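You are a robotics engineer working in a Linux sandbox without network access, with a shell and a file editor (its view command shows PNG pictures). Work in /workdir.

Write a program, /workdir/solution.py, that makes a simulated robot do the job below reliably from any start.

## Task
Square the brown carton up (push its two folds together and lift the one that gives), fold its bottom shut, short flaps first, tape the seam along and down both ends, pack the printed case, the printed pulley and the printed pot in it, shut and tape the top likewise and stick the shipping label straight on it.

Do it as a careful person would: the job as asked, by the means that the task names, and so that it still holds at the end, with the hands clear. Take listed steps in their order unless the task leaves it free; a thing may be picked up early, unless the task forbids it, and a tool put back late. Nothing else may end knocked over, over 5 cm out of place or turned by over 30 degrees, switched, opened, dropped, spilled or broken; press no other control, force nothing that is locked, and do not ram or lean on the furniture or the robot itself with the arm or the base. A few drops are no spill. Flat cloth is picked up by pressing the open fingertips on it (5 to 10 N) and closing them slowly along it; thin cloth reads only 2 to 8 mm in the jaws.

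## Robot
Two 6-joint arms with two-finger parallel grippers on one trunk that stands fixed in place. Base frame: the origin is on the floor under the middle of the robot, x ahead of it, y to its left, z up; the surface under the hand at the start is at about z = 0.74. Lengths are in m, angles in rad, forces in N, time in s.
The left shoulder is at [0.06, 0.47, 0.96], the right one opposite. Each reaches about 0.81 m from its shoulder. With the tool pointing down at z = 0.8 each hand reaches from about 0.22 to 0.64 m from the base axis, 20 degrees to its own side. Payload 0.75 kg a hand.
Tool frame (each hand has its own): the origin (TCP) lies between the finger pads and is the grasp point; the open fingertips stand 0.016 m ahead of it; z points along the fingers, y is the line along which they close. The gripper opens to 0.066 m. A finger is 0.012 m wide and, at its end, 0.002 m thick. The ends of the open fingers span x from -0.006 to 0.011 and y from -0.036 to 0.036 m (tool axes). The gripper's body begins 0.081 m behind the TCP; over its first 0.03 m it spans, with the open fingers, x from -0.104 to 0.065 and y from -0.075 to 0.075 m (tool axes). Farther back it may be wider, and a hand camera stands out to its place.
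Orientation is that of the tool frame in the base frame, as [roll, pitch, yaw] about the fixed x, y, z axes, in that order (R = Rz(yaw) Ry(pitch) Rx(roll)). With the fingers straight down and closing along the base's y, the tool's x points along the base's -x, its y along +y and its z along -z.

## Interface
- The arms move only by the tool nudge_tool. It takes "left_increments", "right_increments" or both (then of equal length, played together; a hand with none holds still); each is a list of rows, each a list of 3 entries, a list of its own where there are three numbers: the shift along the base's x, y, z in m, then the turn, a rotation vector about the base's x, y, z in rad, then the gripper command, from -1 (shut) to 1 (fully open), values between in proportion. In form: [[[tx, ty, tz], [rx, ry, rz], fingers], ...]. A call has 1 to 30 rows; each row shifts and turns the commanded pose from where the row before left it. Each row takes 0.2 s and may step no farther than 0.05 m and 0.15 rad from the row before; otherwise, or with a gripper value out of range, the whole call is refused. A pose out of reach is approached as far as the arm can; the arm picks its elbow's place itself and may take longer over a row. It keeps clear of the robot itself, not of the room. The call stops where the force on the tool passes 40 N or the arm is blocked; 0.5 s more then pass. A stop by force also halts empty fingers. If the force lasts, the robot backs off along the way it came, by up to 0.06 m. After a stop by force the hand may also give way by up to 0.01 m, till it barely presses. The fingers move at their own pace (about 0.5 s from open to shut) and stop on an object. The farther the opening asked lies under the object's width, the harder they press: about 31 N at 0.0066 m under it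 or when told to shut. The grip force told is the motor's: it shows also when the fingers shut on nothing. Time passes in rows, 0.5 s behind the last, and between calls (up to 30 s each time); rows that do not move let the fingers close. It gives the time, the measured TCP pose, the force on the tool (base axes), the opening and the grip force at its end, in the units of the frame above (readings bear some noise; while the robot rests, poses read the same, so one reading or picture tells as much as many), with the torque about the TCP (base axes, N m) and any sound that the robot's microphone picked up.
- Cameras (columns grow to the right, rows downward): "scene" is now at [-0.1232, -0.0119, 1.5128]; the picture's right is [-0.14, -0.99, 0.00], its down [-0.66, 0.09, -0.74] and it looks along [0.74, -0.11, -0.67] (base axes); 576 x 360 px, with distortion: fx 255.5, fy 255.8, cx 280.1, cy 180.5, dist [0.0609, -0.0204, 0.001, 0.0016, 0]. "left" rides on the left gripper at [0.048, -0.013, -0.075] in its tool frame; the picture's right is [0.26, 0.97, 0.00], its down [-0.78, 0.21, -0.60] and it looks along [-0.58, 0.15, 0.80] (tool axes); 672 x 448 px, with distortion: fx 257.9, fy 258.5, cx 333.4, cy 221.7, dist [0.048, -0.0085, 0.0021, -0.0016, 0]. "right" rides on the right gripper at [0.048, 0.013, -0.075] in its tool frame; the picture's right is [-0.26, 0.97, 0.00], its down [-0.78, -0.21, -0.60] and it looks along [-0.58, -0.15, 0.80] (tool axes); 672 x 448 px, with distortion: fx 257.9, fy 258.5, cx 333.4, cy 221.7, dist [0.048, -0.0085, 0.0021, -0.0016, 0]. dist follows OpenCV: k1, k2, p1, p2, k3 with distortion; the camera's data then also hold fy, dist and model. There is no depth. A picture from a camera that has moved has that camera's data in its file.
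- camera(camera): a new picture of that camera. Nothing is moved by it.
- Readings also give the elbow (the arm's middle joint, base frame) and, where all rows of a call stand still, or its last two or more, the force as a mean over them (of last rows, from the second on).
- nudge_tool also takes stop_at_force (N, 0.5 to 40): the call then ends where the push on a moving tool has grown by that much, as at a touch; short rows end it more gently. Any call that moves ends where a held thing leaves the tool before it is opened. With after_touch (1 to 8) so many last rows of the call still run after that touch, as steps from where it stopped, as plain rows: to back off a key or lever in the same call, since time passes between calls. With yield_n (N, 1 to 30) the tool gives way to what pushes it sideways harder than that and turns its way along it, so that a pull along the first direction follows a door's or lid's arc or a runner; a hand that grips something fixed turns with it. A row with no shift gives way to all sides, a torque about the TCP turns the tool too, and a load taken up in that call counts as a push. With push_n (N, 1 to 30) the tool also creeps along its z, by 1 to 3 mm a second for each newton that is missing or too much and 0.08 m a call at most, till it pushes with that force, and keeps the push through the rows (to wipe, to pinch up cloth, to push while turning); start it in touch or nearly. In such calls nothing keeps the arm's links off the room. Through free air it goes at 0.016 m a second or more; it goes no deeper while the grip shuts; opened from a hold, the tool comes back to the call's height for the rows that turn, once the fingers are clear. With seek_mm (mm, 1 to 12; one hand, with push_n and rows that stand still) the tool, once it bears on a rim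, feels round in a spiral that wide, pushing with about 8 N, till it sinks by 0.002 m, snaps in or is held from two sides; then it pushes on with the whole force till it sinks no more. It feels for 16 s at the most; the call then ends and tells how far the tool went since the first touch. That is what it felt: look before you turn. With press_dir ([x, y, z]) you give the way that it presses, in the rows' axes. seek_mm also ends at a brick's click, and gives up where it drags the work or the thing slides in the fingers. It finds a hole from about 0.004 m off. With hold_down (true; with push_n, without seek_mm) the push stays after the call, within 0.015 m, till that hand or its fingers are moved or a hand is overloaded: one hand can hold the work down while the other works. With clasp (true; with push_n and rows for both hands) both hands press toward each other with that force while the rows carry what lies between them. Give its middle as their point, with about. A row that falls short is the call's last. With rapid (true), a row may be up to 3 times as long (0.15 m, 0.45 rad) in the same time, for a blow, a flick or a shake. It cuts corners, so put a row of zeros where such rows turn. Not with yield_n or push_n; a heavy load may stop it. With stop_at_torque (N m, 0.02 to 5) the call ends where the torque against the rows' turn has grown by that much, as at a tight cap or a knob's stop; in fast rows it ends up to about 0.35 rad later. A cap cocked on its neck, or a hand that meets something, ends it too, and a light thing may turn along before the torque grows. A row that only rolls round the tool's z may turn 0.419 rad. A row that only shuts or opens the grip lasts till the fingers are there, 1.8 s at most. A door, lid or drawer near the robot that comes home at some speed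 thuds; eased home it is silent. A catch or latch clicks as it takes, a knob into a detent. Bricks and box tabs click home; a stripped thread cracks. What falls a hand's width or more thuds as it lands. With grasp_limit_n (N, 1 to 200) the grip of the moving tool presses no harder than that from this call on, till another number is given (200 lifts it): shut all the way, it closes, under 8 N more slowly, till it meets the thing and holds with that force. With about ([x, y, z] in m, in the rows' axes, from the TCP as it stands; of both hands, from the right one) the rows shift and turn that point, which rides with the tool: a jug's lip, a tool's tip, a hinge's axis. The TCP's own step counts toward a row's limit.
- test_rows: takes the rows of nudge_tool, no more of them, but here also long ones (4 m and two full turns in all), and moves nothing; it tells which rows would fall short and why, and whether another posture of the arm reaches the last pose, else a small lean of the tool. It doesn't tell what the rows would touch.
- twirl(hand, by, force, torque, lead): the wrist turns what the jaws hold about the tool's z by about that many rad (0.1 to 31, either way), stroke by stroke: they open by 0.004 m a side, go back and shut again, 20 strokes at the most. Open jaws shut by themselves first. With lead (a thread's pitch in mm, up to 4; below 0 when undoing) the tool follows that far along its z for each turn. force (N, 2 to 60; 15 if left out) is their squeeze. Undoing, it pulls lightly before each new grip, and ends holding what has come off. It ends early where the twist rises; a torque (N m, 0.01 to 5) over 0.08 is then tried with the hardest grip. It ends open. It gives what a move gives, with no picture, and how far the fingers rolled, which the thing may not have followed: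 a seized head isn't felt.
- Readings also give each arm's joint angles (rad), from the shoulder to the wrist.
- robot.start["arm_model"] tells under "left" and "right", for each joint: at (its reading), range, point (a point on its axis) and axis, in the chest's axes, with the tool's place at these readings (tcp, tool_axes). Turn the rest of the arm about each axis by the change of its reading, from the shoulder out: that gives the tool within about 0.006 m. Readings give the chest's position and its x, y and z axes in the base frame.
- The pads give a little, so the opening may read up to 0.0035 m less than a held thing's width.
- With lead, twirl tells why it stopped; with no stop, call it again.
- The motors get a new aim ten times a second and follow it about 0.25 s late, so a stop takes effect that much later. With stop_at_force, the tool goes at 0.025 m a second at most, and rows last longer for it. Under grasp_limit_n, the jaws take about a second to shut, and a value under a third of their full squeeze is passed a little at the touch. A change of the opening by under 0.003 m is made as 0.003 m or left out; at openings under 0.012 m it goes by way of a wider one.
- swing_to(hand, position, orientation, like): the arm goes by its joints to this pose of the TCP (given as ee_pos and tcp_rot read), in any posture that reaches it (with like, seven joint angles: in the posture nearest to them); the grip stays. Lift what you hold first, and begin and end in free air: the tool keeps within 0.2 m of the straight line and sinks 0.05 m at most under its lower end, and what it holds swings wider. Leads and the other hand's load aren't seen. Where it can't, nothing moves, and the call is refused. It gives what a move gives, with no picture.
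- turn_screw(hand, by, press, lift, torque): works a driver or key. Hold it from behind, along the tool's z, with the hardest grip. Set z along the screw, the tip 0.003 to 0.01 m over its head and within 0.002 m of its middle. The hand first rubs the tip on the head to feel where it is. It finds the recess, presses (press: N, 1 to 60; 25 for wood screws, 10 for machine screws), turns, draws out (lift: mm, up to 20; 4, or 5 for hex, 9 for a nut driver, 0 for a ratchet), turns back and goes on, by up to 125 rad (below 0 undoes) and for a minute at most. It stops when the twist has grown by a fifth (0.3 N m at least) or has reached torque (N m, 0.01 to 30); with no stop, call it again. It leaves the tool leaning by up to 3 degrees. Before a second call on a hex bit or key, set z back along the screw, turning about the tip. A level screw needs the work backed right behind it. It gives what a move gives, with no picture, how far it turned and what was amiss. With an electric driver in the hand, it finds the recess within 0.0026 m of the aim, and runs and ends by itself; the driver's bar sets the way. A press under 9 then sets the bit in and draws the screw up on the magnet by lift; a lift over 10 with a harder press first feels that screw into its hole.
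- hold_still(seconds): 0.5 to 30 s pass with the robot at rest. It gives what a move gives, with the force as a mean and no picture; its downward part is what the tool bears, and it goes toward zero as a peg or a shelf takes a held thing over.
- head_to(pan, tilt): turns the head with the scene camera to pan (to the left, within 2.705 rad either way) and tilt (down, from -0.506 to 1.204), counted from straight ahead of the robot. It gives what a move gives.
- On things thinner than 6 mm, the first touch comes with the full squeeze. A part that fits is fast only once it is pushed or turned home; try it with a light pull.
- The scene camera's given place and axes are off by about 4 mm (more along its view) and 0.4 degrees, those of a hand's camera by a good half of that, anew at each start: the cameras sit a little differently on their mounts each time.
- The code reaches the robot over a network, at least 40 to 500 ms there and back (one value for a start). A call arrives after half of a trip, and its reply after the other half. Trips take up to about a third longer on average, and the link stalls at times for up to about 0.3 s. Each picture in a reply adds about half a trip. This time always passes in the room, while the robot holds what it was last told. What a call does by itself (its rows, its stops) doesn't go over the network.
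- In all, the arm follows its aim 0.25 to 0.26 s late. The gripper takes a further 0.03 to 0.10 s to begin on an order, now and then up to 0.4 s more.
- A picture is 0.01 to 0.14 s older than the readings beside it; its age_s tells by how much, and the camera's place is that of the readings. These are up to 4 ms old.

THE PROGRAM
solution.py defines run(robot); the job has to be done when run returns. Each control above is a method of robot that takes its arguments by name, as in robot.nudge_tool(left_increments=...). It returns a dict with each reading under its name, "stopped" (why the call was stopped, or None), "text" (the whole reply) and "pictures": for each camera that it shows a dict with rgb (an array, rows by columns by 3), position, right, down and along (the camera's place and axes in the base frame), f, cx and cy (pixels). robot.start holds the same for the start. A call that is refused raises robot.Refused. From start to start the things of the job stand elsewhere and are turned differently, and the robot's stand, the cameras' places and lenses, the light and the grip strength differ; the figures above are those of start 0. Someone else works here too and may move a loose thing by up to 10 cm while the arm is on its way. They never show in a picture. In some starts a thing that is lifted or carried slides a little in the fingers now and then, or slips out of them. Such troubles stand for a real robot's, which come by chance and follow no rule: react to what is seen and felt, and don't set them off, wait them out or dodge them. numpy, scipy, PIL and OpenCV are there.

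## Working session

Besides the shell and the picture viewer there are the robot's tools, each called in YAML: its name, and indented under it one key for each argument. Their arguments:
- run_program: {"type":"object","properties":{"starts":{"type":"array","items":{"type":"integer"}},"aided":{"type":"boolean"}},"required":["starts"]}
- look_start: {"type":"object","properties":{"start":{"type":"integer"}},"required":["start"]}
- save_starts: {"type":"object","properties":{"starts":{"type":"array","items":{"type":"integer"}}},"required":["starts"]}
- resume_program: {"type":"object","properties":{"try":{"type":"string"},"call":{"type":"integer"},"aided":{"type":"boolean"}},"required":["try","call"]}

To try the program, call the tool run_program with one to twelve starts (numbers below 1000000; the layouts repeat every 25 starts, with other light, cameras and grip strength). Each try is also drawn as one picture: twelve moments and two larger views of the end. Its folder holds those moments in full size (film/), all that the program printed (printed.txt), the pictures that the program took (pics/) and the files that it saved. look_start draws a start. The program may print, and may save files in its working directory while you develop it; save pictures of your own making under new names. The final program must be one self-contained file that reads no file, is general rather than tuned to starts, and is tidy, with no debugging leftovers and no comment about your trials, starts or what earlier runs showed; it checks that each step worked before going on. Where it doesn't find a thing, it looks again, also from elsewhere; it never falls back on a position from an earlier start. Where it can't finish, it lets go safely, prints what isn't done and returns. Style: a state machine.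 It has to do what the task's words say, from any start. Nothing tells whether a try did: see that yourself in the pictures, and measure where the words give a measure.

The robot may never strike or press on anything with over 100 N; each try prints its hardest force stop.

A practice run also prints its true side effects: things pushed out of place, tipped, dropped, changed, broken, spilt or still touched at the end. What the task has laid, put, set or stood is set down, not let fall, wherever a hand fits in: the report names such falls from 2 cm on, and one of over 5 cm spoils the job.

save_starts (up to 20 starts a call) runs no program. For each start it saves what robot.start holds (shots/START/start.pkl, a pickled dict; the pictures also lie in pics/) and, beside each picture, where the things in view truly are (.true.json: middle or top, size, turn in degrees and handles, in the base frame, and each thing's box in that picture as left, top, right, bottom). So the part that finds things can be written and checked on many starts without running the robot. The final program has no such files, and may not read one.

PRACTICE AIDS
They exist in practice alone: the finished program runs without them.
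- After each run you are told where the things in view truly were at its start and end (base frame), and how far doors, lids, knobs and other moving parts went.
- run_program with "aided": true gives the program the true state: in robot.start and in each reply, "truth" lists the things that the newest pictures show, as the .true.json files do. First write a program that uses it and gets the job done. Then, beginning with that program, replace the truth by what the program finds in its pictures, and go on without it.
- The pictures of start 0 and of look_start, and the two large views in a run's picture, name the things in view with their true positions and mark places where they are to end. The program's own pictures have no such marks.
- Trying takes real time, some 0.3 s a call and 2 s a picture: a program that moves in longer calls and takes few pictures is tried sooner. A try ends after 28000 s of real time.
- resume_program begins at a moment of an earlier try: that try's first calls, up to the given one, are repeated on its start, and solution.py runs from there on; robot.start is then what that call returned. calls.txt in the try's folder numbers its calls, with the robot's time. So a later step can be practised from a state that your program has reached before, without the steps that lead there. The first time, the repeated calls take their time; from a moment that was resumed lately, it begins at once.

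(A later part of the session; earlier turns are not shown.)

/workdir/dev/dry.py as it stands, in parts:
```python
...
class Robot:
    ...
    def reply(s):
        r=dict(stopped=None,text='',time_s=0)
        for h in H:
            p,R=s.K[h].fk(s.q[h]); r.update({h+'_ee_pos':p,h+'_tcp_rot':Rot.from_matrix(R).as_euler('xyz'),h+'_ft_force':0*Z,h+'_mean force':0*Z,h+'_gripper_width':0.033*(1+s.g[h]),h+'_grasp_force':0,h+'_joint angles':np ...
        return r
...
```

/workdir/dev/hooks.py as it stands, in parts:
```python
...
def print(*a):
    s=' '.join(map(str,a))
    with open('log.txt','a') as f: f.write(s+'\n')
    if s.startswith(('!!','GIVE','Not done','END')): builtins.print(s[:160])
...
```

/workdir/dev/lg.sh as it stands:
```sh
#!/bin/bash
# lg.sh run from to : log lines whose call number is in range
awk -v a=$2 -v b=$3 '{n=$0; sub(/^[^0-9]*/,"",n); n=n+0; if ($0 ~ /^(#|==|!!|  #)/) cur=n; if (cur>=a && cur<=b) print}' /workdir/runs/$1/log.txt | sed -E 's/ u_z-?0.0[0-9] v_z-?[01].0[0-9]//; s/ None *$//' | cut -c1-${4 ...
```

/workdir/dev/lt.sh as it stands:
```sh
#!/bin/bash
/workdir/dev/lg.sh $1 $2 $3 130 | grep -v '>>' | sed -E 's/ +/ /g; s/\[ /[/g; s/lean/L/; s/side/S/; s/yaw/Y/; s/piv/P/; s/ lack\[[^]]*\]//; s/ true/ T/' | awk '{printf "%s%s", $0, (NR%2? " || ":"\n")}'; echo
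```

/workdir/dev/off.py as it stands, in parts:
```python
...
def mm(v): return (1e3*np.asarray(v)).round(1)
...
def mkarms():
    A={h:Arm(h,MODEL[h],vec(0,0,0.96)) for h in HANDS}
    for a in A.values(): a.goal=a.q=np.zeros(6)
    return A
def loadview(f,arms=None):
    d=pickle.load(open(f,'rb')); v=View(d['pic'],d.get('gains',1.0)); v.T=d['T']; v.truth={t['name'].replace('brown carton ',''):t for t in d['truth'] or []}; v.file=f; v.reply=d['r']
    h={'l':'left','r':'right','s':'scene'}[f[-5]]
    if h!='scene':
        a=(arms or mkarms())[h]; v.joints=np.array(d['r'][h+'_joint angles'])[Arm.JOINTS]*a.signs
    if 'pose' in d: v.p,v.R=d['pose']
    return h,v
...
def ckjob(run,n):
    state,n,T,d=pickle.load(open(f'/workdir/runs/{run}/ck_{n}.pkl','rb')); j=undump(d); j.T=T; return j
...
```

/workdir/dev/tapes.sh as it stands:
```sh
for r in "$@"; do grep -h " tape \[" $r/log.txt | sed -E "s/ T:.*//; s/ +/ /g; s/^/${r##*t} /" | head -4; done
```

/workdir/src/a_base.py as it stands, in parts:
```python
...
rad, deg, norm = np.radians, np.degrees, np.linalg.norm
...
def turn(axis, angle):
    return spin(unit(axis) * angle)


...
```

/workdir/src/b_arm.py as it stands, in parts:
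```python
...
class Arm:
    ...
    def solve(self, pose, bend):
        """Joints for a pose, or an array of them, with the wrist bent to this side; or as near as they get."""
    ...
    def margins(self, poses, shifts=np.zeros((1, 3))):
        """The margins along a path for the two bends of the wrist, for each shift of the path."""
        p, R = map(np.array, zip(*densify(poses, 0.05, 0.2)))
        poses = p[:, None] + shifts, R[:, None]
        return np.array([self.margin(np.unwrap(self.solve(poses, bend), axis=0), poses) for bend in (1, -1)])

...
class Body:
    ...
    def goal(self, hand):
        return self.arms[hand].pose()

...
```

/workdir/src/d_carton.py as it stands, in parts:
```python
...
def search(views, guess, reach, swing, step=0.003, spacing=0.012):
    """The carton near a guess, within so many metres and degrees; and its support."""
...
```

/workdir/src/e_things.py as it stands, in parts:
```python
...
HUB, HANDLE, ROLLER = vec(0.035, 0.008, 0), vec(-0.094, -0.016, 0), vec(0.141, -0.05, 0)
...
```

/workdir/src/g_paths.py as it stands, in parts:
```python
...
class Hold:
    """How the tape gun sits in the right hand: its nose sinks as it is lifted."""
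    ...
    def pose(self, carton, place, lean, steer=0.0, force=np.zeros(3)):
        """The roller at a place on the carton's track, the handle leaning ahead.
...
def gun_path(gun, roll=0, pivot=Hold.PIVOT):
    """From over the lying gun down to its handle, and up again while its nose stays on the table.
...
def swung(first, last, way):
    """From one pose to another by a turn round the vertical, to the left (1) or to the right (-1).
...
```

run_program:
  starts: [90,115,49,126,60,50,52,53]
  aided: true

```text
start 90: the program ran to its end; ended at 630 s after 400 calls; force stops 0; side effects: none; picture: runs/137_start90/film.png
truly, at the start (base frame, m): brown carton middle [0.497, -0.025, 0.742], turned -89.0 degrees; printed case middle [0.69, 0.215, 0.763], turned 67.0 degrees; brown carton inside top [0.453, -0.026, 0.818], turned -89.0 degrees; printed pulley middle [0.607, 0.261, 0.764], turned 61.0 degrees; printed pot middle [0.524, 0.308, 0.769], turned 61.0 degrees; shipping label middle [0.704, -0.215, 0.815], turned -90.0 degrees; brown carton back bottom flap middle [0.41, -0.176, 0.751], turned to 0.0 degrees (shut 90.0, open 0.0); brown carton front bottom flap middle [0.408, -0.026, 0.742], turned to 0.0 degrees (shut 90.0, open 0.0); brown carton left bottom flap middle [0.412, 0.009, 0.748], turned to 0.0 degrees (shut 90.0, open 0.0); brown carton back wall middle [0.499, -0.175, 0.751], turned to 178.0 degrees (shut 90.0, open 0.0); brown carton left wall middle [0.497, 0.01, 0.748], turned to 2.0 degrees (shut 90.0, open 0.0); parts board middle [0.607, 0.261, 0.744], turned 61.0 degrees; brown carton back top flap middle [0.588, -0.174, 0.751], turned to 0.0 degrees (shut 90.0, open 0.0); brown carton front top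 flap middle [0.586, -0.024, 0.742], turned to 0.0 degrees (shut 90.0, open 0.0); brown carton left top flap middle [0.582, 0.011, 0.748], turned to 0.0 degrees (shut 90.0, open 0.0); red tape gun middle [0.545, -0.374, 0.769], turned 0.0 degrees
truly, at the end (base frame, m): brown carton middle [0.415, 0.027, 0.792], turned 164.0 degrees; printed case middle [0.628, 0.215, 0.763], turned 67.0 degrees; printed pulley middle [0.593, 0.266, 0.764], turned 53.0 degrees; printed pot middle [0.524, 0.308, 0.769], turned 61.0 degrees; shipping label middle [0.704, -0.215, 0.815], turned -90.0 degrees; parts board middle [0.607, 0.261, 0.744], turned 61.0 degrees; brown carton back wall middle [0.457, 0.175, 0.792], turned to 90.7 degrees (shut 90.0, open 0.0); brown carton left wall middle [0.544, 0.069, 0.792], turned to 89.3 degrees (shut 90.0, open 0.0); brown carton back top flap middle [0.457, 0.175, 0.881], turned to -0.5 degrees (shut 90.0, open 0.0); brown carton left top flap middle [0.544, 0.069, 0.877], turned to -0.0 degrees (shut 90.0, open 0.0); brown carton left bottom flap middle [0.507, 0.079, 0.752], turned to 99.5 degrees (shut 90.0, open 0.0); brown carton back bottom flap middle [0.446, 0.138, 0.742], turned to 90.7 degrees (shut 90.0, open 0.0); brown carton front bottom flap middle [0.426, 0.063, 0.742], turned to 90.9 degrees (shut 90.0, open 0.0); brown carton front top flap middle [0.415, 0.026, 0.881], turned to -1.4 degrees (shut 90.0, open 0.0); brown carton right wall middle [0.329, 0.132, 0.792], turned to 89.3 degrees (shut 90.0, open 0.0); brown carton right top flap middle [0.328, 0.132, 0.877], turned to -0.6 degrees (shut 90.0, open 0.0)
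truly, parts that move: brown carton back bottom flap turns from 90 (shut) to 0 (open) degrees: 0 at the start, -6.5 to 91.1 on the way, 90.7 at the end; brown carton front bottom flap turns from 90 (shut) to 0 (open) degrees: 0 at the start, -1.9 to 91.3 on the way, 90.9 at the end; brown carton left bottom flap turns from 90 (shut) to 0 (open) degrees: 0 at the start, -2.4 to 172 on the way, 99.5 at the end; brown carton back wall turns from 90 (shut) to 0 (open) degrees: 178 at the start, 45 to 178 on the way, 90.7 at the end; brown carton left wall turns from 90 (shut) to 0 (open) degrees: 2 at the start, 2 to 135 on the way, 89.3 at the end; brown carton back top flap turns from 90 (shut) to 0 (open) degrees: 0 at the start, -0.8 to 2.8 on the way, -0.5 at the end; brown carton front top flap turns from 90 (shut) to 0 (open) degrees: 0 at the start, -2.5 to 3.6 on the way, -1.4 at the end; brown carton left top flap turns from 90 (shut) to 0 (open) degrees: 0 at the start, 0 to 0 on the way, -0 at the end
!! FAILED 313 pick_part the left arm cannot follow its path
!! FAILED 332 pick_part the left arm cannot follow its path
!! FAILED 350 pick_part the left arm cannot follow its path
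!! FAILED 367 pick_part the left arm cannot follow its path
!! FAILED 383 pick_part the left arm cannot follow its path
!! FAILED 400 pick_part the left arm cannot follow its path
GIVE UP recover
END None

start 115: the program ran to its end; ended at 1059 s after 685 calls; force stops 0; side effects: none; picture: runs/137_start115/film.png
truly, at the start (base frame, m): brown carton middle [0.497, -0.026, 0.742], turned -89.0 degrees; printed case middle [0.69, 0.215, 0.763], turned 67.0 degrees; brown carton inside top [0.453, -0.026, 0.818], turned -89.0 degrees; printed pulley middle [0.607, 0.261, 0.764], turned 61.0 degrees; printed pot middle [0.524, 0.307, 0.769], turned 61.0 degrees; shipping label middle [0.704, -0.215, 0.815], turned -90.0 degrees; brown carton back bottom flap middle [0.41, -0.176, 0.751], turned to 0.0 degrees (shut 90.0, open 0.0); brown carton front bottom flap middle [0.408, -0.026, 0.742], turned to 0.0 degrees (shut 90.0, open 0.0); brown carton left bottom flap middle [0.412, 0.009, 0.748], turned to 0.0 degrees (shut 90.0, open 0.0); brown carton back wall middle [0.499, -0.175, 0.751], turned to 178.0 degrees (shut 90.0, open 0.0); brown carton left wall middle [0.497, 0.01, 0.748], turned to 2.0 degrees (shut 90.0, open 0.0); parts board middle [0.607, 0.261, 0.744], turned 61.0 degrees; brown carton back top flap middle [0.588, -0.174, 0.751], turned to 0.0 degrees (shut 90.0, open 0.0); brown carton front top flap middle [0.586, -0.025, 0.742], turned to 0.0 degrees (shut 90.0, open 0.0); brown carton left top flap middle [0.582, 0.01, 0.748], turned to 0.0 degrees (shut 90.0, open 0.0); red tape gun middle [0.545, -0.375, 0.769], turned 0.0 degrees
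truly, at the end (base frame, m): brown carton middle [0.402, -0.128, 0.792], turned 149.0 degrees; shipping label middle [0.409, -0.083, 0.845], turned -123.0 degrees
truly, parts that move: brown carton back bottom flap turns from 90 (shut) to 0 (open) degrees: 0 at the start, -7 to 90.9 on the way, 90.1 at the end; brown carton front bottom flap turns from 90 (shut) to 0 (open) degrees: 0 at the start, -3.2 to 91 on the way, 90 at the end; brown carton left bottom flap turns from 90 (shut) to 0 (open) degrees: 0 at the start, 0 to 172 on the way, 90 at the end; brown carton back wall turns from 90 (shut) to 0 (open) degrees: 178 at the start, 45 to 178 on the way, 91.2 at the end; brown carton left wall turns from 90 (shut) to 0 (open) degrees: 2 at the start, 2 to 135 on the way, 88.8 at the end; brown carton back top flap turns from 90 (shut) to 0 (open) degrees: 0 at the start, -0.3 to 90.6 on the way, 90.4 at the end; brown carton front top flap turns from 90 (shut) to 0 (open) degrees: 0 at the start, -2.2 to 90.7 on the way, 90.5 at the end; brown carton left top flap turns from 90 (shut) to 0 (open) degrees: 0 at the start, 0 to 172 on the way, 94.8 at the end
!! FAILED 578 take_label the feeder has been moved
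!! FAILED 598 take_label the feeder has been moved
!! FAILED 618 take_label the feeder has been moved
!! FAILED 640 take_label the feeder has been moved
END None

start 49: the program ran to its end; ended at 1083 s after 663 calls; force stops 1, the hardest at 40 N; side effects: printed case was let fall 3 cm into its place; picture: runs/137_start49/film.png
truly, at the start (base frame, m): printed case middle [0.569, 0.336, 0.763], turned 153.0 degrees; brown carton inside top [0.457, -0.09, 0.818], turned -107.0 degrees; printed pulley middle [0.518, 0.256, 0.764], turned 147.0 degrees; printed pot middle [0.467, 0.176, 0.769], turned 147.0 degrees; shipping label middle [0.655, -0.334, 0.815], turned -85.0 degrees; brown carton back bottom flap middle [0.371, -0.22, 0.751], turned to 0.0 degrees (shut 90.0, open 0.0); brown carton front bottom flap middle [0.414, -0.077, 0.742], turned to 0.0 degrees (shut 90.0, open 0.0); brown carton left bottom flap middle [0.428, -0.044, 0.748], turned to 0.0 degrees (shut 90.0, open 0.0); parts board middle [0.518, 0.256, 0.744], turned 147.0 degrees; brown carton back wall middle [0.456, -0.246, 0.751], turned to 178.0 degrees (shut 90.0, open 0.0); brown carton left wall middle [0.509, -0.069, 0.748], turned to 2.0 degrees (shut 90.0, open 0.0); brown carton back top flap middle [0.541, -0.272, 0.751], turned to 0.0 degrees (shut 90.0, open 0.0); brown carton front top flap middle [0.584, -0.128, 0.742], turned to 0.0 degrees (shut 90.0, open 0.0); brown carton left top flap middle [0.591, -0.093, 0.748], turned to 0.0 degrees (shut 90.0, open 0.0)
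truly, at the end (base frame, m): brown carton middle [0.379, -0.114, 0.792], turned 146.0 degrees; shipping label middle [0.399, -0.07, 0.844], turned -127.0 degrees
truly, parts that move: brown carton back bottom flap turns from 90 (shut) to 0 (open) degrees: 0 at the start, -3.6 to 91 on the way, 90 at the end; brown carton front bottom flap turns from 90 (shut) to 0 (open) degrees: 0 at the start, -1.7 to 91.2 on the way, 90 at the end; brown carton left bottom flap turns from 90 (shut) to 0 (open) degrees: 0 at the start, 0 to 172 on the way, 89.7 at the end; brown carton back wall turns from 90 (shut) to 0 (open) degrees: 178 at the start, 45 to 178 on the way, 90.9 at the end; brown carton left wall turns from 90 (shut) to 0 (open) degrees: 2 at the start, 2 to 135 on the way, 89.1 at the end; brown carton back top flap turns from 90 (shut) to 0 (open) degrees: 0 at the start, -1.6 to 91.2 on the way, 91 at the end; brown carton front top flap turns from 90 (shut) to 0 (open) degrees: 0 at the start, -1.3 to 91.2 on the way, 90.8 at the end; brown carton left top flap turns from 90 (shut) to 0 (open) degrees: 0 at the start, 0 to 172 on the way, 100.2 at the end
!! FAILED 323 pick_part the pulley is not under the hand
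!! FAILED 409 fold_short a short flap has not gone down
!! FAILED 430 fold_short a short flap has not gone down
!! FAILED 451 fold_short a short flap has not gone down
END None

start 126: the program ran to its end; ended at 838 s after 542 calls; force stops 0; side effects: none; picture: runs/137_start126/film.png
truly, at the start (base frame, m): brown carton middle [0.452, -0.015, 0.742], turned -88.0 degrees; printed case middle [0.542, 0.395, 0.763], turned -153.0 degrees; brown carton inside top [0.407, -0.016, 0.818], turned -88.0 degrees; printed pulley middle [0.576, 0.306, 0.764], turned -159.0 degrees; printed pot middle [0.609, 0.218, 0.769], turned -159.0 degrees; shipping label middle [0.654, -0.294, 0.815], turned -97.0 degrees; brown carton back bottom flap middle [0.368, -0.168, 0.751], turned to 0.0 degrees (shut 90.0, open 0.0); brown carton front bottom flap middle [0.363, -0.018, 0.742], turned to 0.0 degrees (shut 90.0, open 0.0); brown carton left bottom flap middle [0.366, 0.017, 0.748], turned to 0.0 degrees (shut 90.0, open 0.0); brown carton back wall middle [0.457, -0.165, 0.751], turned to 178.0 degrees (shut 90.0, open 0.0); brown carton left wall middle [0.451, 0.02, 0.748], turned to 2.0 degrees (shut 90.0, open 0.0); parts board middle [0.576, 0.306, 0.744], turned -159.0 degrees; brown carton back top flap middle [0.546, -0.162, 0.751], turned to 0.0 degrees (shut 90.0, open 0.0); brown carton front top flap middle [0.541, -0.012, 0.742], turned to 0.0 degrees (shut 90.0, open 0.0); brown carton left top flap middle [0.535, 0.023, 0.748], turned to 0.0 degrees (shut 90.0, open 0.0)
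truly, at the end (base frame, m): brown carton middle [0.398, -0.153, 0.792], turned 151.0 degrees; shipping label middle [0.407, -0.105, 0.845], turned -120.0 degrees; red tape gun middle [0.491, -0.466, 0.769], turned 7.0 degrees
truly, parts that move: brown carton back bottom flap turns from 90 (shut) to 0 (open) degrees: 0 at the start, -6.5 to 90.4 on the way, 90.1 at the end; brown carton front bottom flap turns from 90 (shut) to 0 (open) degrees: 0 at the start, -1.6 to 90.5 on the way, 90.1 at the end; brown carton left bottom flap turns from 90 (shut) to 0 (open) degrees: 0 at the start, 0 to 172 on the way, 89.8 at the end; brown carton back wall turns from 90 (shut) to 0 (open) degrees: 178 at the start, 45 to 178 on the way, 92 at the end; brown carton left wall turns from 90 (shut) to 0 (open) degrees: 2 at the start, 2 to 135 on the way, 88 at the end; brown carton back top flap turns from 90 (shut) to 0 (open) degrees: 0 at the start, -0.4 to 90.4 on the way, 90.2 at the end; brown carton front top flap turns from 90 (shut) to 0 (open) degrees: 0 at the start, -1.5 to 90.4 on the way, 90.3 at the end; brown carton left top flap turns from 90 (shut) to 0 (open) degrees: 0 at the start, 0 to 172 on the way, 91 at the end
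END None

start 60: the program ran to its end; ended at 566 s after 318 calls; force stops 0; side effects: carton back bottom is still touched; carton front bottom is still touched; pc gun is still touched; picture: runs/137_start60/film.png
truly, at the start (base frame, m): brown carton middle [0.49, -0.045, 0.742], turned -98.0 degrees; printed case middle [0.5, 0.238, 0.763], turned 17.0 degrees; brown carton inside top [0.446, -0.039, 0.818], turned -98.0 degrees; printed pulley middle [0.482, 0.331, 0.764], turned 11.0 degrees; printed pot middle [0.463, 0.424, 0.769], turned 11.0 degrees; shipping label middle [0.656, -0.229, 0.815], turned -115.0 degrees; brown carton back bottom flap middle [0.381, -0.181, 0.751], turned to 0.0 degrees (shut 90.0, open 0.0); parts board middle [0.482, 0.331, 0.744], turned 11.0 degrees; brown carton front bottom flap middle [0.402, -0.033, 0.742], turned to 0.0 degrees (shut 90.0, open 0.0); brown carton left bottom flap middle [0.411, 0.002, 0.748], turned to 0.0 degrees (shut 90.0, open 0.0); brown carton back wall middle [0.469, -0.194, 0.751], turned to 178.0 degrees (shut 90.0, open 0.0); brown carton left wall middle [0.495, -0.01, 0.748], turned to 2.0 degrees (shut 90.0, open 0.0); brown carton back top flap middle [0.557, -0.206, 0.751], turned to 0.0 degrees (shut 90.0, open 0.0); brown carton front top flap middle [0.578, -0.058, 0.742], turned to 0.0 degrees (shut 90.0, open 0.0); brown carton left top flap middle [0.579, -0.022, 0.748], turned to 0.0 degrees (shut 90.0, open 0.0); red tape gun middle [0.47, -0.435, 0.769], turned 6.0 degrees
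truly, at the end (base frame, m): brown carton middle [0.349, -0.138, 0.866], turned -31.0 degrees; printed case middle [0.5, 0.238, 0.763], turned 17.0 degrees; brown carton inside top [0.388, -0.072, 0.911], turned -31.0 degrees; shipping label middle [0.656, -0.229, 0.815], turned -115.0 degrees; brown carton left bottom flap middle [0.327, -0.036, 0.91], turned to 94.6 degrees (shut 90.0, open 0.0); brown carton left wall middle [0.295, -0.016, 0.866], turned to 88.1 degrees (shut 90.0, open 0.0); brown carton front bottom flap middle [0.369, -0.105, 0.917], turned to 90.5 degrees (shut 90.0, open 0.0); brown carton back bottom flap middle [0.413, -0.041, 0.917], turned to 90.5 degrees (shut 90.0, open 0.0); brown carton back wall middle [0.432, -0.009, 0.866], turned to 91.9 degrees (shut 90.0, open 0.0); brown carton left top flap middle [0.295, -0.016, 0.781], turned to 0.0 degrees (shut 90.0, open 0.0); brown carton right bottom flap middle [0.455, -0.11, 0.91], turned to 95.3 degrees (shut 90.0, open 0.0); brown carton front top flap middle [0.35, -0.136, 0.778], turned to 3.1 degrees (shut 90.0, open 0.0); brown carton right wall middle [0.487, -0.131, 0.866], turned to 88.1 degrees (shut 90.0, open 0.0); red tape gun middle [0.259, -0.473, 0.744], turned -149.0 degrees; parts board middle [0.482, 0.331, 0.744], turned 11.0 degrees
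truly, parts that move: brown carton back bottom flap turns from 90 (shut) to 0 (open) degrees: 0 at the start, -10.1 to 90.6 on the way, 90.5 at the end; brown carton front bottom flap turns from 90 (shut) to 0 (open) degrees: 0 at the start, -2.5 to 90.7 on the way, 90.5 at the end; brown carton left bottom flap turns from 90 (shut) to 0 (open) degrees: 0 at the start, 0 to 172 on the way, 94.6 at the end; brown carton back wall turns from 90 (shut) to 0 (open) degrees: 178 at the start, 45 to 178 on the way, 91.9 at the end; brown carton left wall turns from 90 (shut) to 0 (open) degrees: 2 at the start, 2 to 135 on the way, 88.1 at the end; brown carton back top flap turns from 90 (shut) to 0 (open) degrees: 0 at the start, -0.2 to 3.8 on the way, 0.7 at the end; brown carton front top flap turns from 90 (shut) to 0 (open) degrees: 0 at the start, -0.6 to 3.3 on the way, 3.1 at the end; brown carton left top flap turns from 90 (shut) to 0 (open) degrees: 0 at the start, 0 to 0 on the way, 0 at the end
!! FAILED 227 put_gun an arm was stopped: stopped in row 27 (right hand): the held thing left the tool; the commanded pose is now the measured one
!! FAILED 259 take_gun the tape gun is not under the hand
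!! FAILED 290 take_gun the tape gun is not under the hand
GIVE UP take_gun
END None

start 50: the program ran to its end; ended at 823 s after 531 calls; force stops 0; side effects: none; picture: runs/137_start50/film.png
truly, at the start (base frame, m): brown carton middle [0.429, -0.052, 0.742], turned -85.0 degrees; printed case middle [0.451, 0.305, 0.763], turned -118.0 degrees; brown carton inside top [0.385, -0.055, 0.818], turned -85.0 degrees; printed pulley middle [0.53, 0.253, 0.764], turned -124.0 degrees; printed pot middle [0.609, 0.201, 0.769], turned -124.0 degrees; shipping label middle [0.61, -0.303, 0.815], turned -103.0 degrees; brown carton back bottom flap middle [0.352, -0.208, 0.751], turned to 0.0 degrees (shut 90.0, open 0.0); brown carton front bottom flap middle [0.341, -0.059, 0.742], turned to 0.0 degrees (shut 90.0, open 0.0); brown carton back wall middle [0.441, -0.201, 0.751], turned to 178.0 degrees (shut 90.0, open 0.0); brown carton left bottom flap middle [0.342, -0.023, 0.748], turned to 0.0 degrees (shut 90.0, open 0.0); brown carton left wall middle [0.426, -0.017, 0.748], turned to 2.0 degrees (shut 90.0, open 0.0); brown carton back top flap middle [0.53, -0.194, 0.751], turned to 0.0 degrees (shut 90.0, open 0.0); brown carton front top flap middle [0.518, -0.045, 0.742], turned to 0.0 degrees (shut 90.0, open 0.0); brown carton left top flap middle [0.511, -0.01, 0.748], turned to 0.0 degrees (shut 90.0, open 0.0); parts board middle [0.53, 0.253, 0.744], turned -124.0 degrees; label feeder middle [0.635, -0.309, 0.777], turned -103.0 degrees
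truly, at the end (base frame, m): brown carton middle [0.399, -0.14, 0.792], turned 151.0 degrees; shipping label middle [0.41, -0.091, 0.845], turned -120.0 degrees; red tape gun middle [0.488, -0.506, 0.769], turned 2.0 degrees
truly, parts that move: brown carton back bottom flap turns from 90 (shut) to 0 (open) degrees: 0 at the start, -9.7 to 90.5 on the way, 90.1 at the end; brown carton front bottom flap turns from 90 (shut) to 0 (open) degrees: 0 at the start, -3.9 to 90.7 on the way, 90.2 at the end; brown carton back wall turns from 90 (shut) to 0 (open) degrees: 178 at the start, 45 to 178 on the way, 92.1 at the end; brown carton left bottom flap turns from 90 (shut) to 0 (open) degrees: 0 at the start, -1.2 to 172 on the way, 89.9 at the end; brown carton left wall turns from 90 (shut) to 0 (open) degrees: 2 at the start, 2 to 135 on the way, 87.9 at the end; brown carton back top flap turns from 90 (shut) to 0 (open) degrees: 0 at the start, -0.2 to 90.3 on the way, 90.2 at the end; brown carton front top flap turns from 90 (shut) to 0 (open) degrees: 0 at the start, -1.1 to 90.3 on the way, 90.3 at the end; brown carton left top flap turns from 90 (shut) to 0 (open) degrees: 0 at the start, 0 to 172 on the way, 90.2 at the end
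END None

start 52: the program ran to its end; ended at 800 s after 535 calls; force stops 0; side effects: none; picture: runs/137_start52/film.png
truly, at the start (base frame, m): brown carton middle [0.49, 0.021, 0.742], turned -107.0 degrees; printed case middle [0.533, 0.338, 0.763], turned -109.0 degrees; brown carton inside top [0.448, 0.034, 0.818], turned -107.0 degrees; printed pulley middle [0.618, 0.297, 0.764], turned -115.0 degrees; printed pot middle [0.704, 0.256, 0.769], turned -116.0 degrees; shipping label middle [0.664, -0.221, 0.815], turned -66.0 degrees; parts board middle [0.618, 0.297, 0.744], turned -116.0 degrees; brown carton back bottom flap middle [0.361, -0.096, 0.751], turned to 0.0 degrees (shut 90.0, open 0.0); brown carton back wall middle [0.446, -0.122, 0.751], turned to 178.0 degrees (shut 90.0, open 0.0); brown carton left bottom flap middle [0.42, 0.08, 0.748], turned to 0.0 degrees (shut 90.0, open 0.0); brown carton front bottom flap middle [0.405, 0.047, 0.742], turned to 0.0 degrees (shut 90.0, open 0.0); brown carton left wall middle [0.501, 0.054, 0.748], turned to 2.0 degrees (shut 90.0, open 0.0); brown carton left top flap middle [0.582, 0.029, 0.748], turned to 0.0 degrees (shut 90.0, open 0.0); brown carton back top flap middle [0.53, -0.149, 0.751], turned to 0.0 degrees (shut 90.0, open 0.0); brown carton front top flap middle [0.575, -0.006, 0.742], turned to 0.0 degrees (shut 90.0, open 0.0)
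truly, at the end (base frame, m): brown carton middle [0.39, -0.135, 0.792], turned 151.0 degrees; shipping label middle [0.391, -0.084, 0.845], turned -120.0 degrees; red tape gun middle [0.47, -0.42, 0.769], turned -6.0 degrees
truly, parts that move: brown carton back bottom flap turns from 90 (shut) to 0 (open) degrees: 0 at the start, -7.6 to 90.6 on the way, 90.1 at the end; brown carton back wall turns from 90 (shut) to 0 (open) degrees: 178 at the start, 45 to 178 on the way, 92 at the end; brown carton left bottom flap turns from 90 (shut) to 0 (open) degrees: 0 at the start, -1.4 to 172 on the way, 89.9 at the end; brown carton front bottom flap turns from 90 (shut) to 0 (open) degrees: 0 at the start, -2.7 to 90.8 on the way, 90 at the end; brown carton left wall turns from 90 (shut) to 0 (open) degrees: 2 at the start, 2 to 135 on the way, 88 at the end; brown carton left top flap turns from 90 (shut) to 0 (open) degrees: 0 at the start, 0 to 172 on the way, 92.9 at the end; brown carton back top flap turns from 90 (shut) to 0 (open) degrees: 0 at the start, 0 to 90.5 on the way, 90.2 at the end; brown carton front top flap turns from 90 (shut) to 0 (open) degrees: 0 at the start, -1.5 to 90.5 on the way, 90.4 at the end
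END None

start 53: the program ran to its end; ended at 520 s after 305 calls; force stops 0; side effects: carton back bottom is still touched; carton front bottom is still touched; picture: runs/137_start53/film.png
truly, at the start (base frame, m): brown carton middle [0.469, 0.002, 0.742], turned -108.0 degrees; printed case middle [0.505, 0.244, 0.763], turned 46.0 degrees; brown carton inside top [0.426, 0.015, 0.818], turned -108.0 degrees; printed pulley middle [0.444, 0.317, 0.764], turned 40.0 degrees; printed pot middle [0.383, 0.389, 0.769], turned 40.0 degrees; shipping label middle [0.625, -0.279, 0.815], turned -83.0 degrees; parts board middle [0.444, 0.317, 0.744], turned 40.0 degrees; brown carton back bottom flap middle [0.338, -0.114, 0.751], turned to 0.0 degrees (shut 90.0, open 0.0); brown carton front bottom flap middle [0.384, 0.029, 0.742], turned to 0.0 degrees (shut 90.0, open 0.0); brown carton back wall middle [0.423, -0.141, 0.751], turned to 178.0 degrees (shut 90.0, open 0.0); brown carton left bottom flap middle [0.398, 0.061, 0.748], turned to 0.0 degrees (shut 90.0, open 0.0); brown carton left wall middle [0.479, 0.035, 0.748], turned to 2.0 degrees (shut 90.0, open 0.0); brown carton back top flap middle [0.507, -0.168, 0.751], turned to 0.0 degrees (shut 90.0, open 0.0); brown carton front top flap middle [0.553, -0.026, 0.742], turned to 0.0 degrees (shut 90.0, open 0.0); brown carton left top flap middle [0.56, 0.009, 0.748], turned to 0.0 degrees (shut 90.0, open 0.0)
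truly, at the end (base frame, m): brown carton middle [0.319, -0.131, 0.866], turned -33.0 degrees; printed case middle [0.505, 0.244, 0.763], turned 46.0 degrees; brown carton inside top [0.361, -0.067, 0.911], turned -33.0 degrees; printed pot middle [0.383, 0.389, 0.769], turned 40.0 degrees; shipping label middle [0.625, -0.279, 0.815], turned -83.0 degrees; brown carton left bottom flap middle [0.302, -0.029, 0.912], turned to 91.0 degrees (shut 90.0, open 0.0); brown carton left wall middle [0.271, -0.007, 0.866], turned to 87.4 degrees (shut 90.0, open 0.0); brown carton front bottom flap middle [0.34, -0.099, 0.917], turned to 90.3 degrees (shut 90.0, open 0.0); brown carton back bottom flap middle [0.388, -0.038, 0.917], turned to 90.4 degrees (shut 90.0, open 0.0); brown carton back wall middle [0.409, -0.006, 0.866], turned to 92.6 degrees (shut 90.0, open 0.0); brown carton left top flap middle [0.271, -0.007, 0.781], turned to 0.0 degrees (shut 90.0, open 0.0); brown carton right bottom flap middle [0.427, -0.108, 0.912], turned to 91.3 degrees (shut 90.0, open 0.0); brown carton front top flap middle [0.32, -0.129, 0.778], turned to 3.0 degrees (shut 90.0, open 0.0); brown carton right wall middle [0.458, -0.13, 0.866], turned to 87.4 degrees (shut 90.0, open 0.0); red tape gun middle [0.318, -0.499, 0.767], turned 46.0 degrees; parts board middle [0.444, 0.317, 0.744], turned 40.0 degrees
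truly, parts that move: brown carton back bottom flap turns from 90 (shut) to 0 (open) degrees: 0 at the start, -6.8 to 90.4 on the way, 90.4 at the end; brown carton front bottom flap turns from 90 (shut) to 0 (open) degrees: 0 at the start, -1.5 to 90.4 on the way, 90.3 at the end; brown carton back wall turns from 90 (shut) to 0 (open) degrees: 178 at the start, 45 to 178 on the way, 92.6 at the end; brown carton left bottom flap turns from 90 (shut) to 0 (open) degrees: 0 at the start, 0 to 172 on the way, 91 at the end; brown carton left wall turns from 90 (shut) to 0 (open) degrees: 2 at the start, 2 to 135 on the way, 87.4 at the end; brown carton back top flap turns from 90 (shut) to 0 (open) degrees: 0 at the start, 0 to 4.1 on the way, 1.1 at the end; brown carton front top flap turns from 90 (shut) to 0 (open) degrees: 0 at the start, -0.3 to 3.7 on the way, 3 at the end; brown carton left top flap turns from 90 (shut) to 0 (open) degrees: 0 at the start, 0 to 0 on the way, 0 at the end
!! FAILED 217 put_gun an arm was stopped: stopped in row 27 (right hand): the held thing left the tool; the commanded pose is now the measured one
!! FAILED 248 take_gun the tape gun is not under the hand
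!! FAILED 277 take_gun the tape gun is not under the hand
GIVE UP take_gun
END None
```

```bash
cd /workdir; dev/tapes.sh runs/137_start*; dev/lt.sh 137_start53 200 218; dev/lt.sh 137_start60 212 228; grep -h "held thing left" runs/1[0-3]?_start*/log.txt | grep FAILED | cut -c1-90 | sort | uniq -c
```

```text
115 #255 tape [14 13 13 13 12 12] 0.169 19 [17 15 13 13 13 12] 
115 #557 tape [10 9 7 7 7 7] 0.166 20 [13 13 12 13 13 13] 
126 #233 tape [13 13 14 14 16 15] 0.166 20 [14 14 14 15 14 13] 
126 #506 tape [12 11 11 10 10 9] 0.162 21 [14 13 14 13 14 14] 
49 #252 tape [14 14 14 14 13 13] 0.161 18 [15 14 13 14 13 12] 
49 #616 tape [13 11 11 12 11 13] 0.165 19 [12 12 12 11 10 10] 
50 #247 tape [12 12 12 13 13 13] 0.164 18 [15 13 13 12 13 12] 
50 #496 tape [15 12 12 11 11 11] 0.167 0 [11 11 10 10 10 10] 
52 #234 tape [14 14 15 14 14 15] 0.164 21 [17 15 14 13 14 13] 
52 #496 tape [14 12 11 11 11 8] 0.17 16 [17 15 15 15 16 15] 
90 #245 tape [13 13 12 12 11 11] 0.171 14 [16 16 16 16 15 17] 
#200 [128 -14] at[129 0 -15] st0 T[124 7 -10] L58 S-1 Y1 P55 M0.35 w22.1 || #201 [125 -14] at[128 -1 -15] st0 T[124 5 -11] L57 S-1 Y0 P54 M0.47 w22.2
#202 [122 -14] at[124 0 -14] st0 T[124 7 -15] L56 S-1 Y1 P55 M0.45 w22.6 || #203 [119 -14] at[121 0 -15] st0 T[124 6 -20] L54 S-1 Y1 P54 M0.50 w22.9
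#204 [116 -14] at[119 1 -15] st0 T[123 8 -20] L53 S-2 Y0 P54 M0.63 w23.2 || #205 [113 -14] at[114 1 -16] st0 T[122 5 -24] L52 S-4 Y-3 P53 rip M0.74 w23.8
#206 [110 -23] at[114 -1 -24] st0 T[123 2 -33] L51 S-5 Y-4 P52 M0.86 w23.8 || #207 [110 -32] at[114 -1 -31] st0 T[123 2 -42] L51 S-6 Y-5 P52 rip M0.96 w23.8
#208 [110 -41] at[113 0 -41] st0 T[124 3 -51] L51 S-6 Y-5 P52 M1.03 w23.8 || #209 [110 -49] at[113 1 -48] st0 T[123 4 -58] L51 S-6 Y-5 P52 M1.04 w24.0
#210 [139 -49] at[124 -3 -41] st0 T[134 1 -51] L52 S-6 Y-6 P52 M0.53 w23.8 || #212 off goal[144 0 52] read[137 1 50] T[157 5 43] L24 S-2 Y-8 P52 C[3 -4]y-1 snap M0.20 w23.6
== #212 t=334 put_gun || !! FAILED 217 put_gun an arm was stopped: stopped in row 27 (right hand): the held thing left the tool; the commanded pose is now 
== #217 t=354 recover || 
#212 [125 -14] at[128 0 -15] st0 T[123 3 -11] L57 S0 Y0 P46 M0.57 w21.8 || #213 [122 -14] at[125 1 -15] st0 T[123 2 -16] L56 S0 Y-1 P45 M0.66 w21.8
#214 [119 -14] at[120 0 -14] st0 T[124 0 -19] L53 S-1 Y-2 P44 M0.74 w22.4 || #215 [116 -14] at[117 0 -14] st0 T[123 0 -21] L53 S-1 Y-2 P44 rip M0.80 w22.6
#216 [113 -23] at[117 1 -23] st0 T[122 0 -29] L53 S-1 Y-2 P45 M0.88 w22.6 || #217 [113 -32] at[115 1 -32] st0 T[122 0 -38] L52 S-2 Y-3 P44 M0.96 w22.9
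#218 [113 -41] at[115 2 -38] st0 T[123 -1 -47] L52 S-2 Y-3 P43 rip M0.95 w22.9 || #219 [113 -49] at[115 0 -48] st0 T[124 -4 -57] L51 S-2 Y-4 P43 M1.02 w22.9
#220 [142 -49] at[129 -3 -44] st0 T[137 -6 -53] L53 S-1 Y-4 P43 M0.44 w22.9 || #222 off goal[144 0 52] read[138 4 53] T[157 -1 48] L25 S1 Y-6 P43 C[1 3]y-0 snap M0.20 w22.6
== #222 t=370 put_gun || !! FAILED 227 put_gun an arm was stopped: stopped in row 27 (right hand): the held thing left the tool; the commanded pose is now 
== #227 t=391 recover || 
      1 !! FAILED 128 take_gun an arm was stopped: stopped in row 1 (right hand): the held thing l
      1 !! FAILED 182 put_gun an arm was stopped: stopped in row 30 (right hand): the held thing l
      1 !! FAILED 217 put_gun an arm was stopped: stopped in row 27 (right hand): the held thing l
      1 !! FAILED 227 put_gun an arm was stopped: stopped in row 27 (right hand): the held thing l
      1 !! FAILED 237 put_gun an arm was stopped: stopped in row 1 (right hand): the held thing le
      1 !! FAILED 373 put_gun an arm was stopped: stopped in row 30 (right hand): the held thing l
      1 !! FAILED 390 take_gun an arm was stopped: stopped in row 4 (right hand): the held thing l
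      1 !! FAILED 590 take_gun an arm was stopped: stopped in row 1 (right hand): the held thing l
      1 !! FAILED 96 stand_up an arm was stopped: stopped in row 3 (left hand): the held thing lef
```

```bash
cd /workdir; sed -n '212,222p' runs/137_start53/calls.txt | cut -c1-260; echo; sed -n '222,230p' runs/137_start60/calls.txt | cut -c1-260; ls runs/137_start53/film; cat > /tmp/v.py <<'EOF'
exec(open('/workdir/dev/off.py').read())
for run,n in (('137_start53',212),('137_start60',222)):
    j=ckjob(run,n); j2=ckjob(run,n+5)
    print(run,j.gun_home,j.roll_side,j.hold.pivot,j.carton.centre,deg(j.carton.yaw))
    path=gun_path(j.gun_home,j.roll_side,j.hold.pivot)
    sw=swung(path[-1], j.hold.pose(j.carton, (-0.12, 0, 0.06), 10), j.roll_side)[::-1]
    a=j.body.arms['right']
    for p,R in [a.pose()]+sw[::3]: print(mm(p),'tool z',R[:,2],'roller',mm(p+R@j.hold.roller),'hub',mm(p+R@j.hold.R@(HUB-Hold.GRASP)), deg(a.solve((p,R),np.sign(a.goal[4]))).round())
    a=j2.body.arms['right']; print('stop',mm(a.pose(a.q)[0]),deg(a.q).round(),j2.body.reply['right_gripper_width'],j2.body.reply['text'][-300:])
EOF
OMP_NUM_THREADS=1 python3 /tmp/v.py
```

```text
212 333.7 s camera
213 335.3 s nudge_tool
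214 336.2 s nudge_tool
215 340.3 s nudge_tool
216 347.0 s nudge_tool
217 353.6 s nudge_tool
218 354.5 s nudge_tool
219 355.8 s nudge_tool
220 356.7 s nudge_tool
221 358.2 s nudge_tool
222 359.2 s swing_to

222 370.7 s camera
223 372.3 s nudge_tool
224 373.2 s nudge_tool
225 377.5 s nudge_tool
226 384.3 s nudge_tool
227 391.0 s nudge_tool
228 392.4 s nudge_tool
229 393.8 s nudge_tool
230 394.7 s nudge_tool
00_0s.png
01_40s.png
02_72s.png
03_106s.png
04_145s.png
05_194s.png
06_231s.png
07_320s.png
08_403s.png
09_439s.png
10_484s.png
11_520s.png
137_start53 (array([ 0.45, -0.47,  0.77]), 0.17423859449445508) 1.0 53.6215786654646 [ 0.37 -0.06  0.87] -32.858329817324126
[ 193.3   67.7 1173. ] tool z [ 0.66  0.28 -0.7 ] roller [248.2  15.2 972.3] hub [ 249.3   28.  1101.6] [ 90.  33.  31. -41.  93.  12.]
[ 475.6 -114.6 1194.1] tool z [ 0.45  0.41 -0.79] roller [ 472.8 -129.9  980.1] hub [ 509.2 -139.9 1104.5] [ 40.  19.  46.   2.  77. -21.]
[ 446.9 -253.3 1194.1] tool z [ 0.55 -0.02 -0.83] roller [ 417.8 -256.9  981.5] hub [ 445.4 -292.9 1103.4] [ 38.   2.  67. -21.  84.  21.]
[ 424.6 -361.1 1173.1] tool z [ 0.34 -0.35 -0.87] roller [ 394.  -327.9  963.3] hub [ 391.8 -381.2 1081.9] [ 31.  -0.  73. -28.  98.  56.]
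[ 408.7 -438.1 1110.2] tool z [ 0.01 -0.42 -0.91] roller [ 416.2 -377.4  904.5] hub [ 373.7 -421.7 1019.1] [ 18.   1.  82. -24. 103.  92.]
[ 399.1 -484.3 1047.3] tool z [-0.23 -0.27 -0.94] roller [ 462.4 -440.2  847. ] hub [ 392.9 -444.6  956.8] [  6.   5.  88. -14. 101. 129.]
[ 395.9 -499.7  984.3] tool z [-0.28 -0.05 -0.96] roller [ 486.4 -519.4  790.7] hub [ 426.9 -469.9  895.2] [ -3.   8.  96.  -4.  92. 167.]
stop [ 395.9 -500.3  989.7] [ -3.   7.  96.  -4.  92. 166.] 0.0 ght joints allow a turn about the tool's z of: [0.0, -5.934]
chest position: [-0.0001, 0.0001, 0.96]
chest axes: [[1.0, 0.0, 0.0], [0.0, 1.0, 0.0], [0.0, 0.0, 1.0]]
head pan, tilt: [0.002, 0.852]
stopped in row 27 (right hand): the held thing left the tool; the commanded pose is now the measured one
137_start60 (array([ 0.48, -0.43,  0.77]), 0.09788355483612662) 1.0 46.59473778178469 [ 0.39 -0.07  0.87] -30.054645989897885
[ 215.7   57.4 1166. ] tool z [ 0.66  0.41 -0.63] roller [266.1   0.4 972.2] hub [ 273.5   20.5 1094.7] [ 87.  19.  58. -42.  73.  17.]
[ 504.6 -109.8 1186.8] tool z [ 0.46  0.53 -0.71] roller [ 497.6 -133.6  980.1] hub [ 539.4 -133.4 1097.2] [ 36.  19.  51.  10.  67. -29.]
[ 474.3 -234.4 1186.8] tool z [ 0.64  0.05 -0.76] roller [ 436.5 -242.   982.2] hub [ 474.7 -274.  1096.1] [ 38.   3.  71. -22.  72.  21.]
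[ 450.7 -331.4 1166.6] tool z [ 0.45 -0.37 -0.81] roller [ 410.8 -295.7  965.3] hub [ 419.  -353.1 1075.3] [ 35.   3.  73. -35.  93.  58.]
[ 433.8 -400.6 1105.8] tool z [ 0.07 -0.52 -0.85] roller [ 435.6 -331.9  909.3] hub [ 398.  -386.1 1014.7] [ 26.   8.  77. -31. 104.  95.]
[ 423.7 -442.1 1045.1] tool z [-0.27 -0.38 -0.89] roller [ 487.5 -387.8  854.5] hub [ 415.4 -402.8  954.6] [ 14.  14.  79. -18. 108. 132.]
[ 420.3 -456.   984.3] tool z [-0.39 -0.09 -0.92] roller [ 518.1 -467.8  800.9] hub [ 449.6 -424.5  895.2] [  4.  17.  85.  -4. 101. 171.]
stop [ 421.6 -456.4  986.7] [  4.  17.  84.  -3. 102. 171.] 0.0 ght joints allow a turn about the tool's z of: [0.0, -5.934]
chest position: [0.0001, 0.0001, 0.9601]
chest axes: [[1.0, 0.0, 0.0], [0.0, 1.0, 0.0], [0.0, 0.0, 1.0]]
head pan, tilt: [0.002, 0.85]
stopped in row 27 (right hand): the held thing left the tool; the commanded pose is now the measured one
```

```bash
cd /workdir; dev/lg.sh 137_start53 217 250 140 | grep -v "lag\["; dev/lg.sh 137_start60 227 260 140 | grep -E "gun|see"; cat > /tmp/v.py <<'EOF'
exec(open('/workdir/dev/off.py').read())
rows=[]
for run,a,b in (('137_start53',218,249),('137_start60',228,260)):
    fs=[f for f in sorted(glob.glob(f'/workdir/runs/{run}/*_[sr].pkl')) if a<=int(os.path.basename(f)[:3])<=b]
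    s=[f for f in fs if f.endswith('s.pkl')][0]; r=[f for f in fs if f.endswith('r.pkl')][-1]
    h,v=loadview(s); h,w=loadview(r); print(s,r,v.T['red tape gun'])
    rows.append(np.hstack([cv2.resize(v.rgb,(717,448)),w.rgb]))
cv2.imwrite('/tmp/a.png',np.vstack(rows)[...,::-1])
EOF
OMP_NUM_THREADS=1 python3 /tmp/v.py
```

```text
  #217>> stopped in row 27 (right hand): the held thing left the tool; the commanded pose is now the measured one
!! FAILED 217 put_gun an arm was stopped: stopped in row 27 (right hand): the held thing left the tool; the commanded pose is now the measur
== #217 t=354 recover
== #226 t=368 take_stock
#227 feeder [ 626 -273  815] 1.6
#228 see C[370 -61]y-33s86 0.498 
#228 see C[370 -61]y-33s86 0.504 
== #228 t=368 fold_long
#232 check 0.982  T:[364 -64 866] y-33 s88 B91/?/90/90
#245 seam C[369 -62]y-33s86 0.187  T:[363 -67 866] y-33 s87 B91/?/90/90
== #245 t=404 take_gun
#248 gun None None [0.318, -0.499, 0.767] 46
!! FAILED 248 take_gun the tape gun is not under the hand
== #248 t=411 recover
!! FAILED 227 put_gun an arm was stopped: stopped in row 27 (right hand): the held thing left the tool; the commanded pose is now the measur
#238 see C[394 -67]y-30s87 0.487 
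#238 see C[394 -67]y-30s87 0.487 
== #256 t=444 take_gun
#259 gun [-128  -32    0] -2.88 [0.26, -0.472, 0.744] -149
!! FAILED 259 take_gun the tape gun is not under the hand
/workdir/runs/137_start53/227_s.pkl /workdir/runs/137_start53/248_r.pkl {'name': 'red tape gun', 'centre': [0.318, -0.499, 0.767], 'size': [0.307, 0.125, 0.058], 'yaw': 46.0, 'tilt': 174, 'foot_top_z': [0.721, 0.812], 'handles': [[0.24, -0.553, 0.758]]}
/workdir/runs/137_start60/237_s.pkl /workdir/runs/137_start60/259_r.pkl {'name': 'red tape gun', 'centre': [0.26, -0.473, 0.744], 'size': [0.307, 0.125, 0.058], 'yaw': -149.0, 'tilt': 68, 'foot_top_z': [0.591, 0.898], 'handles': [[0.281, -0.44, 0.658]]}
```

View /tmp/a.png

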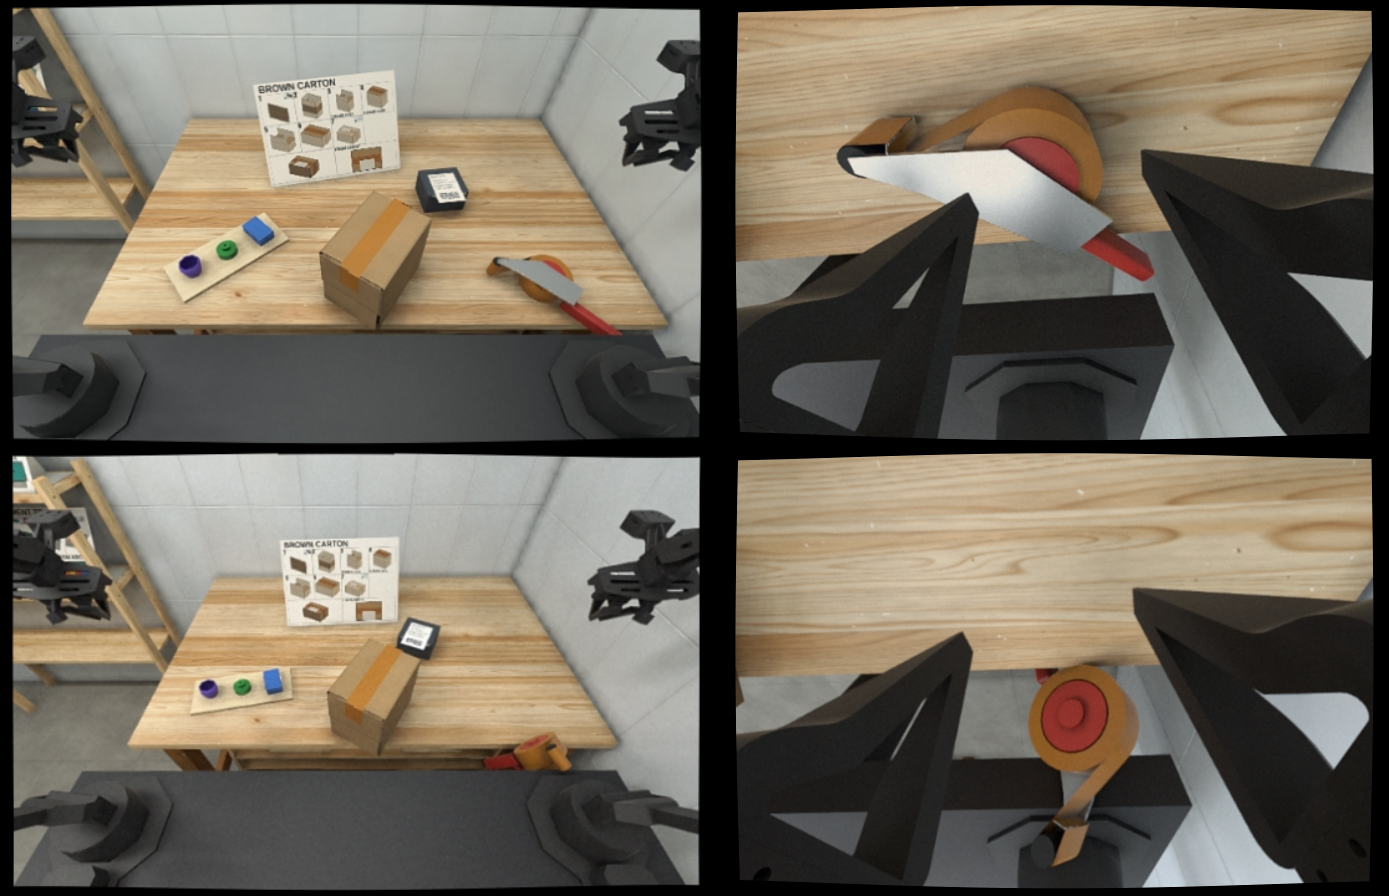

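```bash
cd /workdir; cat > /tmp/v.py <<'EOF'
exec(open('/workdir/dev/off.py').read())
a=mkarms()['right']; print(deg(a.limits).round().T,a.hand)
seen=set()
for run in sorted(glob.glob('/workdir/runs/13[0-7]_start*'))[::-1]:
    k=int(run.split('t')[-1])%25
    m=re.search(r'== #(\d+) t=\d+ put_gun',open(run+'/log.txt').read()) if (re:=__import__('re')) else 0
    if not m or k in seen: continue
    seen.add(k); j=ckjob(run.split('/')[-1],int(m[1])); path=gun_path(j.gun_home,j.roll_side,52); g,R=path[2]; way=R[:,0]
    o=[]
    for tilt in (0,15,25,35):
        S=turn(np.cross(Z,way),-rad(tilt))@R; pitch=rad(52-tilt)
        P=[(g+(0.21*np.sin(pitch)-0.019+h)*Z,S) for h in (0.1,0)]+[(g+0.03*Z,turn(np.cross(Z,way),-rad(tilt*0.5))@R)]
        o.append('%.2f'%a.margins(P)[0,0])
    print(k,mm(g[:2]).round(),*o,end=' | ')
EOF
OMP_NUM_THREADS=1 python3 /tmp/v.py
```

```text
[[-175. -104.    2. -175. -105. -175.]
 [ 175.   70.  178.  175.  126.  175.]] 0.1997151471471305
15 [ 489. -391.] 0.10 0.15 0.19 0.05 | 10 [ 420. -456.] 0.10 0.16 0.19 0.04 | 3 [ 396. -500.] 0.18 0.26 0.20 0.07 | 2 [ 409. -434.] 0.10 0.16 0.18 0.03 | 0 [ 420. -524.] 0.10 0.16 0.19 0.04 | 24 [ 442. -595.] 0.54 0.56 0.44 0.34 | 1 [ 430. -491.] 0.10 0.16 0.20 0.05 | 18 [ 412. -381.] 0.35 0.47 0.30 0.18 | 5 [ 405. -368.] 0.10 0.16 0.19 0.04 | 23 [ 384. -434.] 0.10 0.17 0.16 0.02 | 22 [ 407. -440.] 0.15 0.23 0.20 0.06 | 21 [ 376. -452.] 0.19 0.29 0.19 0.07 | 20 [ 390. -473.] 0.10 0.17 0.16 0.02 | 19 [ 389. -291.] 0.37 0.49 0.32 0.20 | 7 [ 451. -554.] 0.45 0.55 0.39 0.28 | 17 [ 509. -410.] 0.10 0.14 0.19 0.05 | 16 [ 386. -553.] 0.41 0.43 0.31 0.21 | 14 [ 442. -437.] 0.10 0.16 0.21 0.06 | 13 [ 370. -470.] 0.10 0.17 0.15 0.02 | 12 [ 373. -531.] 0.11 0.18 0.16 0.02 | 11 [ 387. -536.] 0.19 0.28 0.20 0.07 | 9 [ 440.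 -477.] 0.10 0.16 0.21 0.06 | 8 [ 409. -535.] 0.24 0.33 0.24 0.11 | 6 [ 428. -499.] 0.28 0.38 0.27 0.15 | 4 [ 404. -498.] 0.10 0.17 0.18 0.03 | 
```

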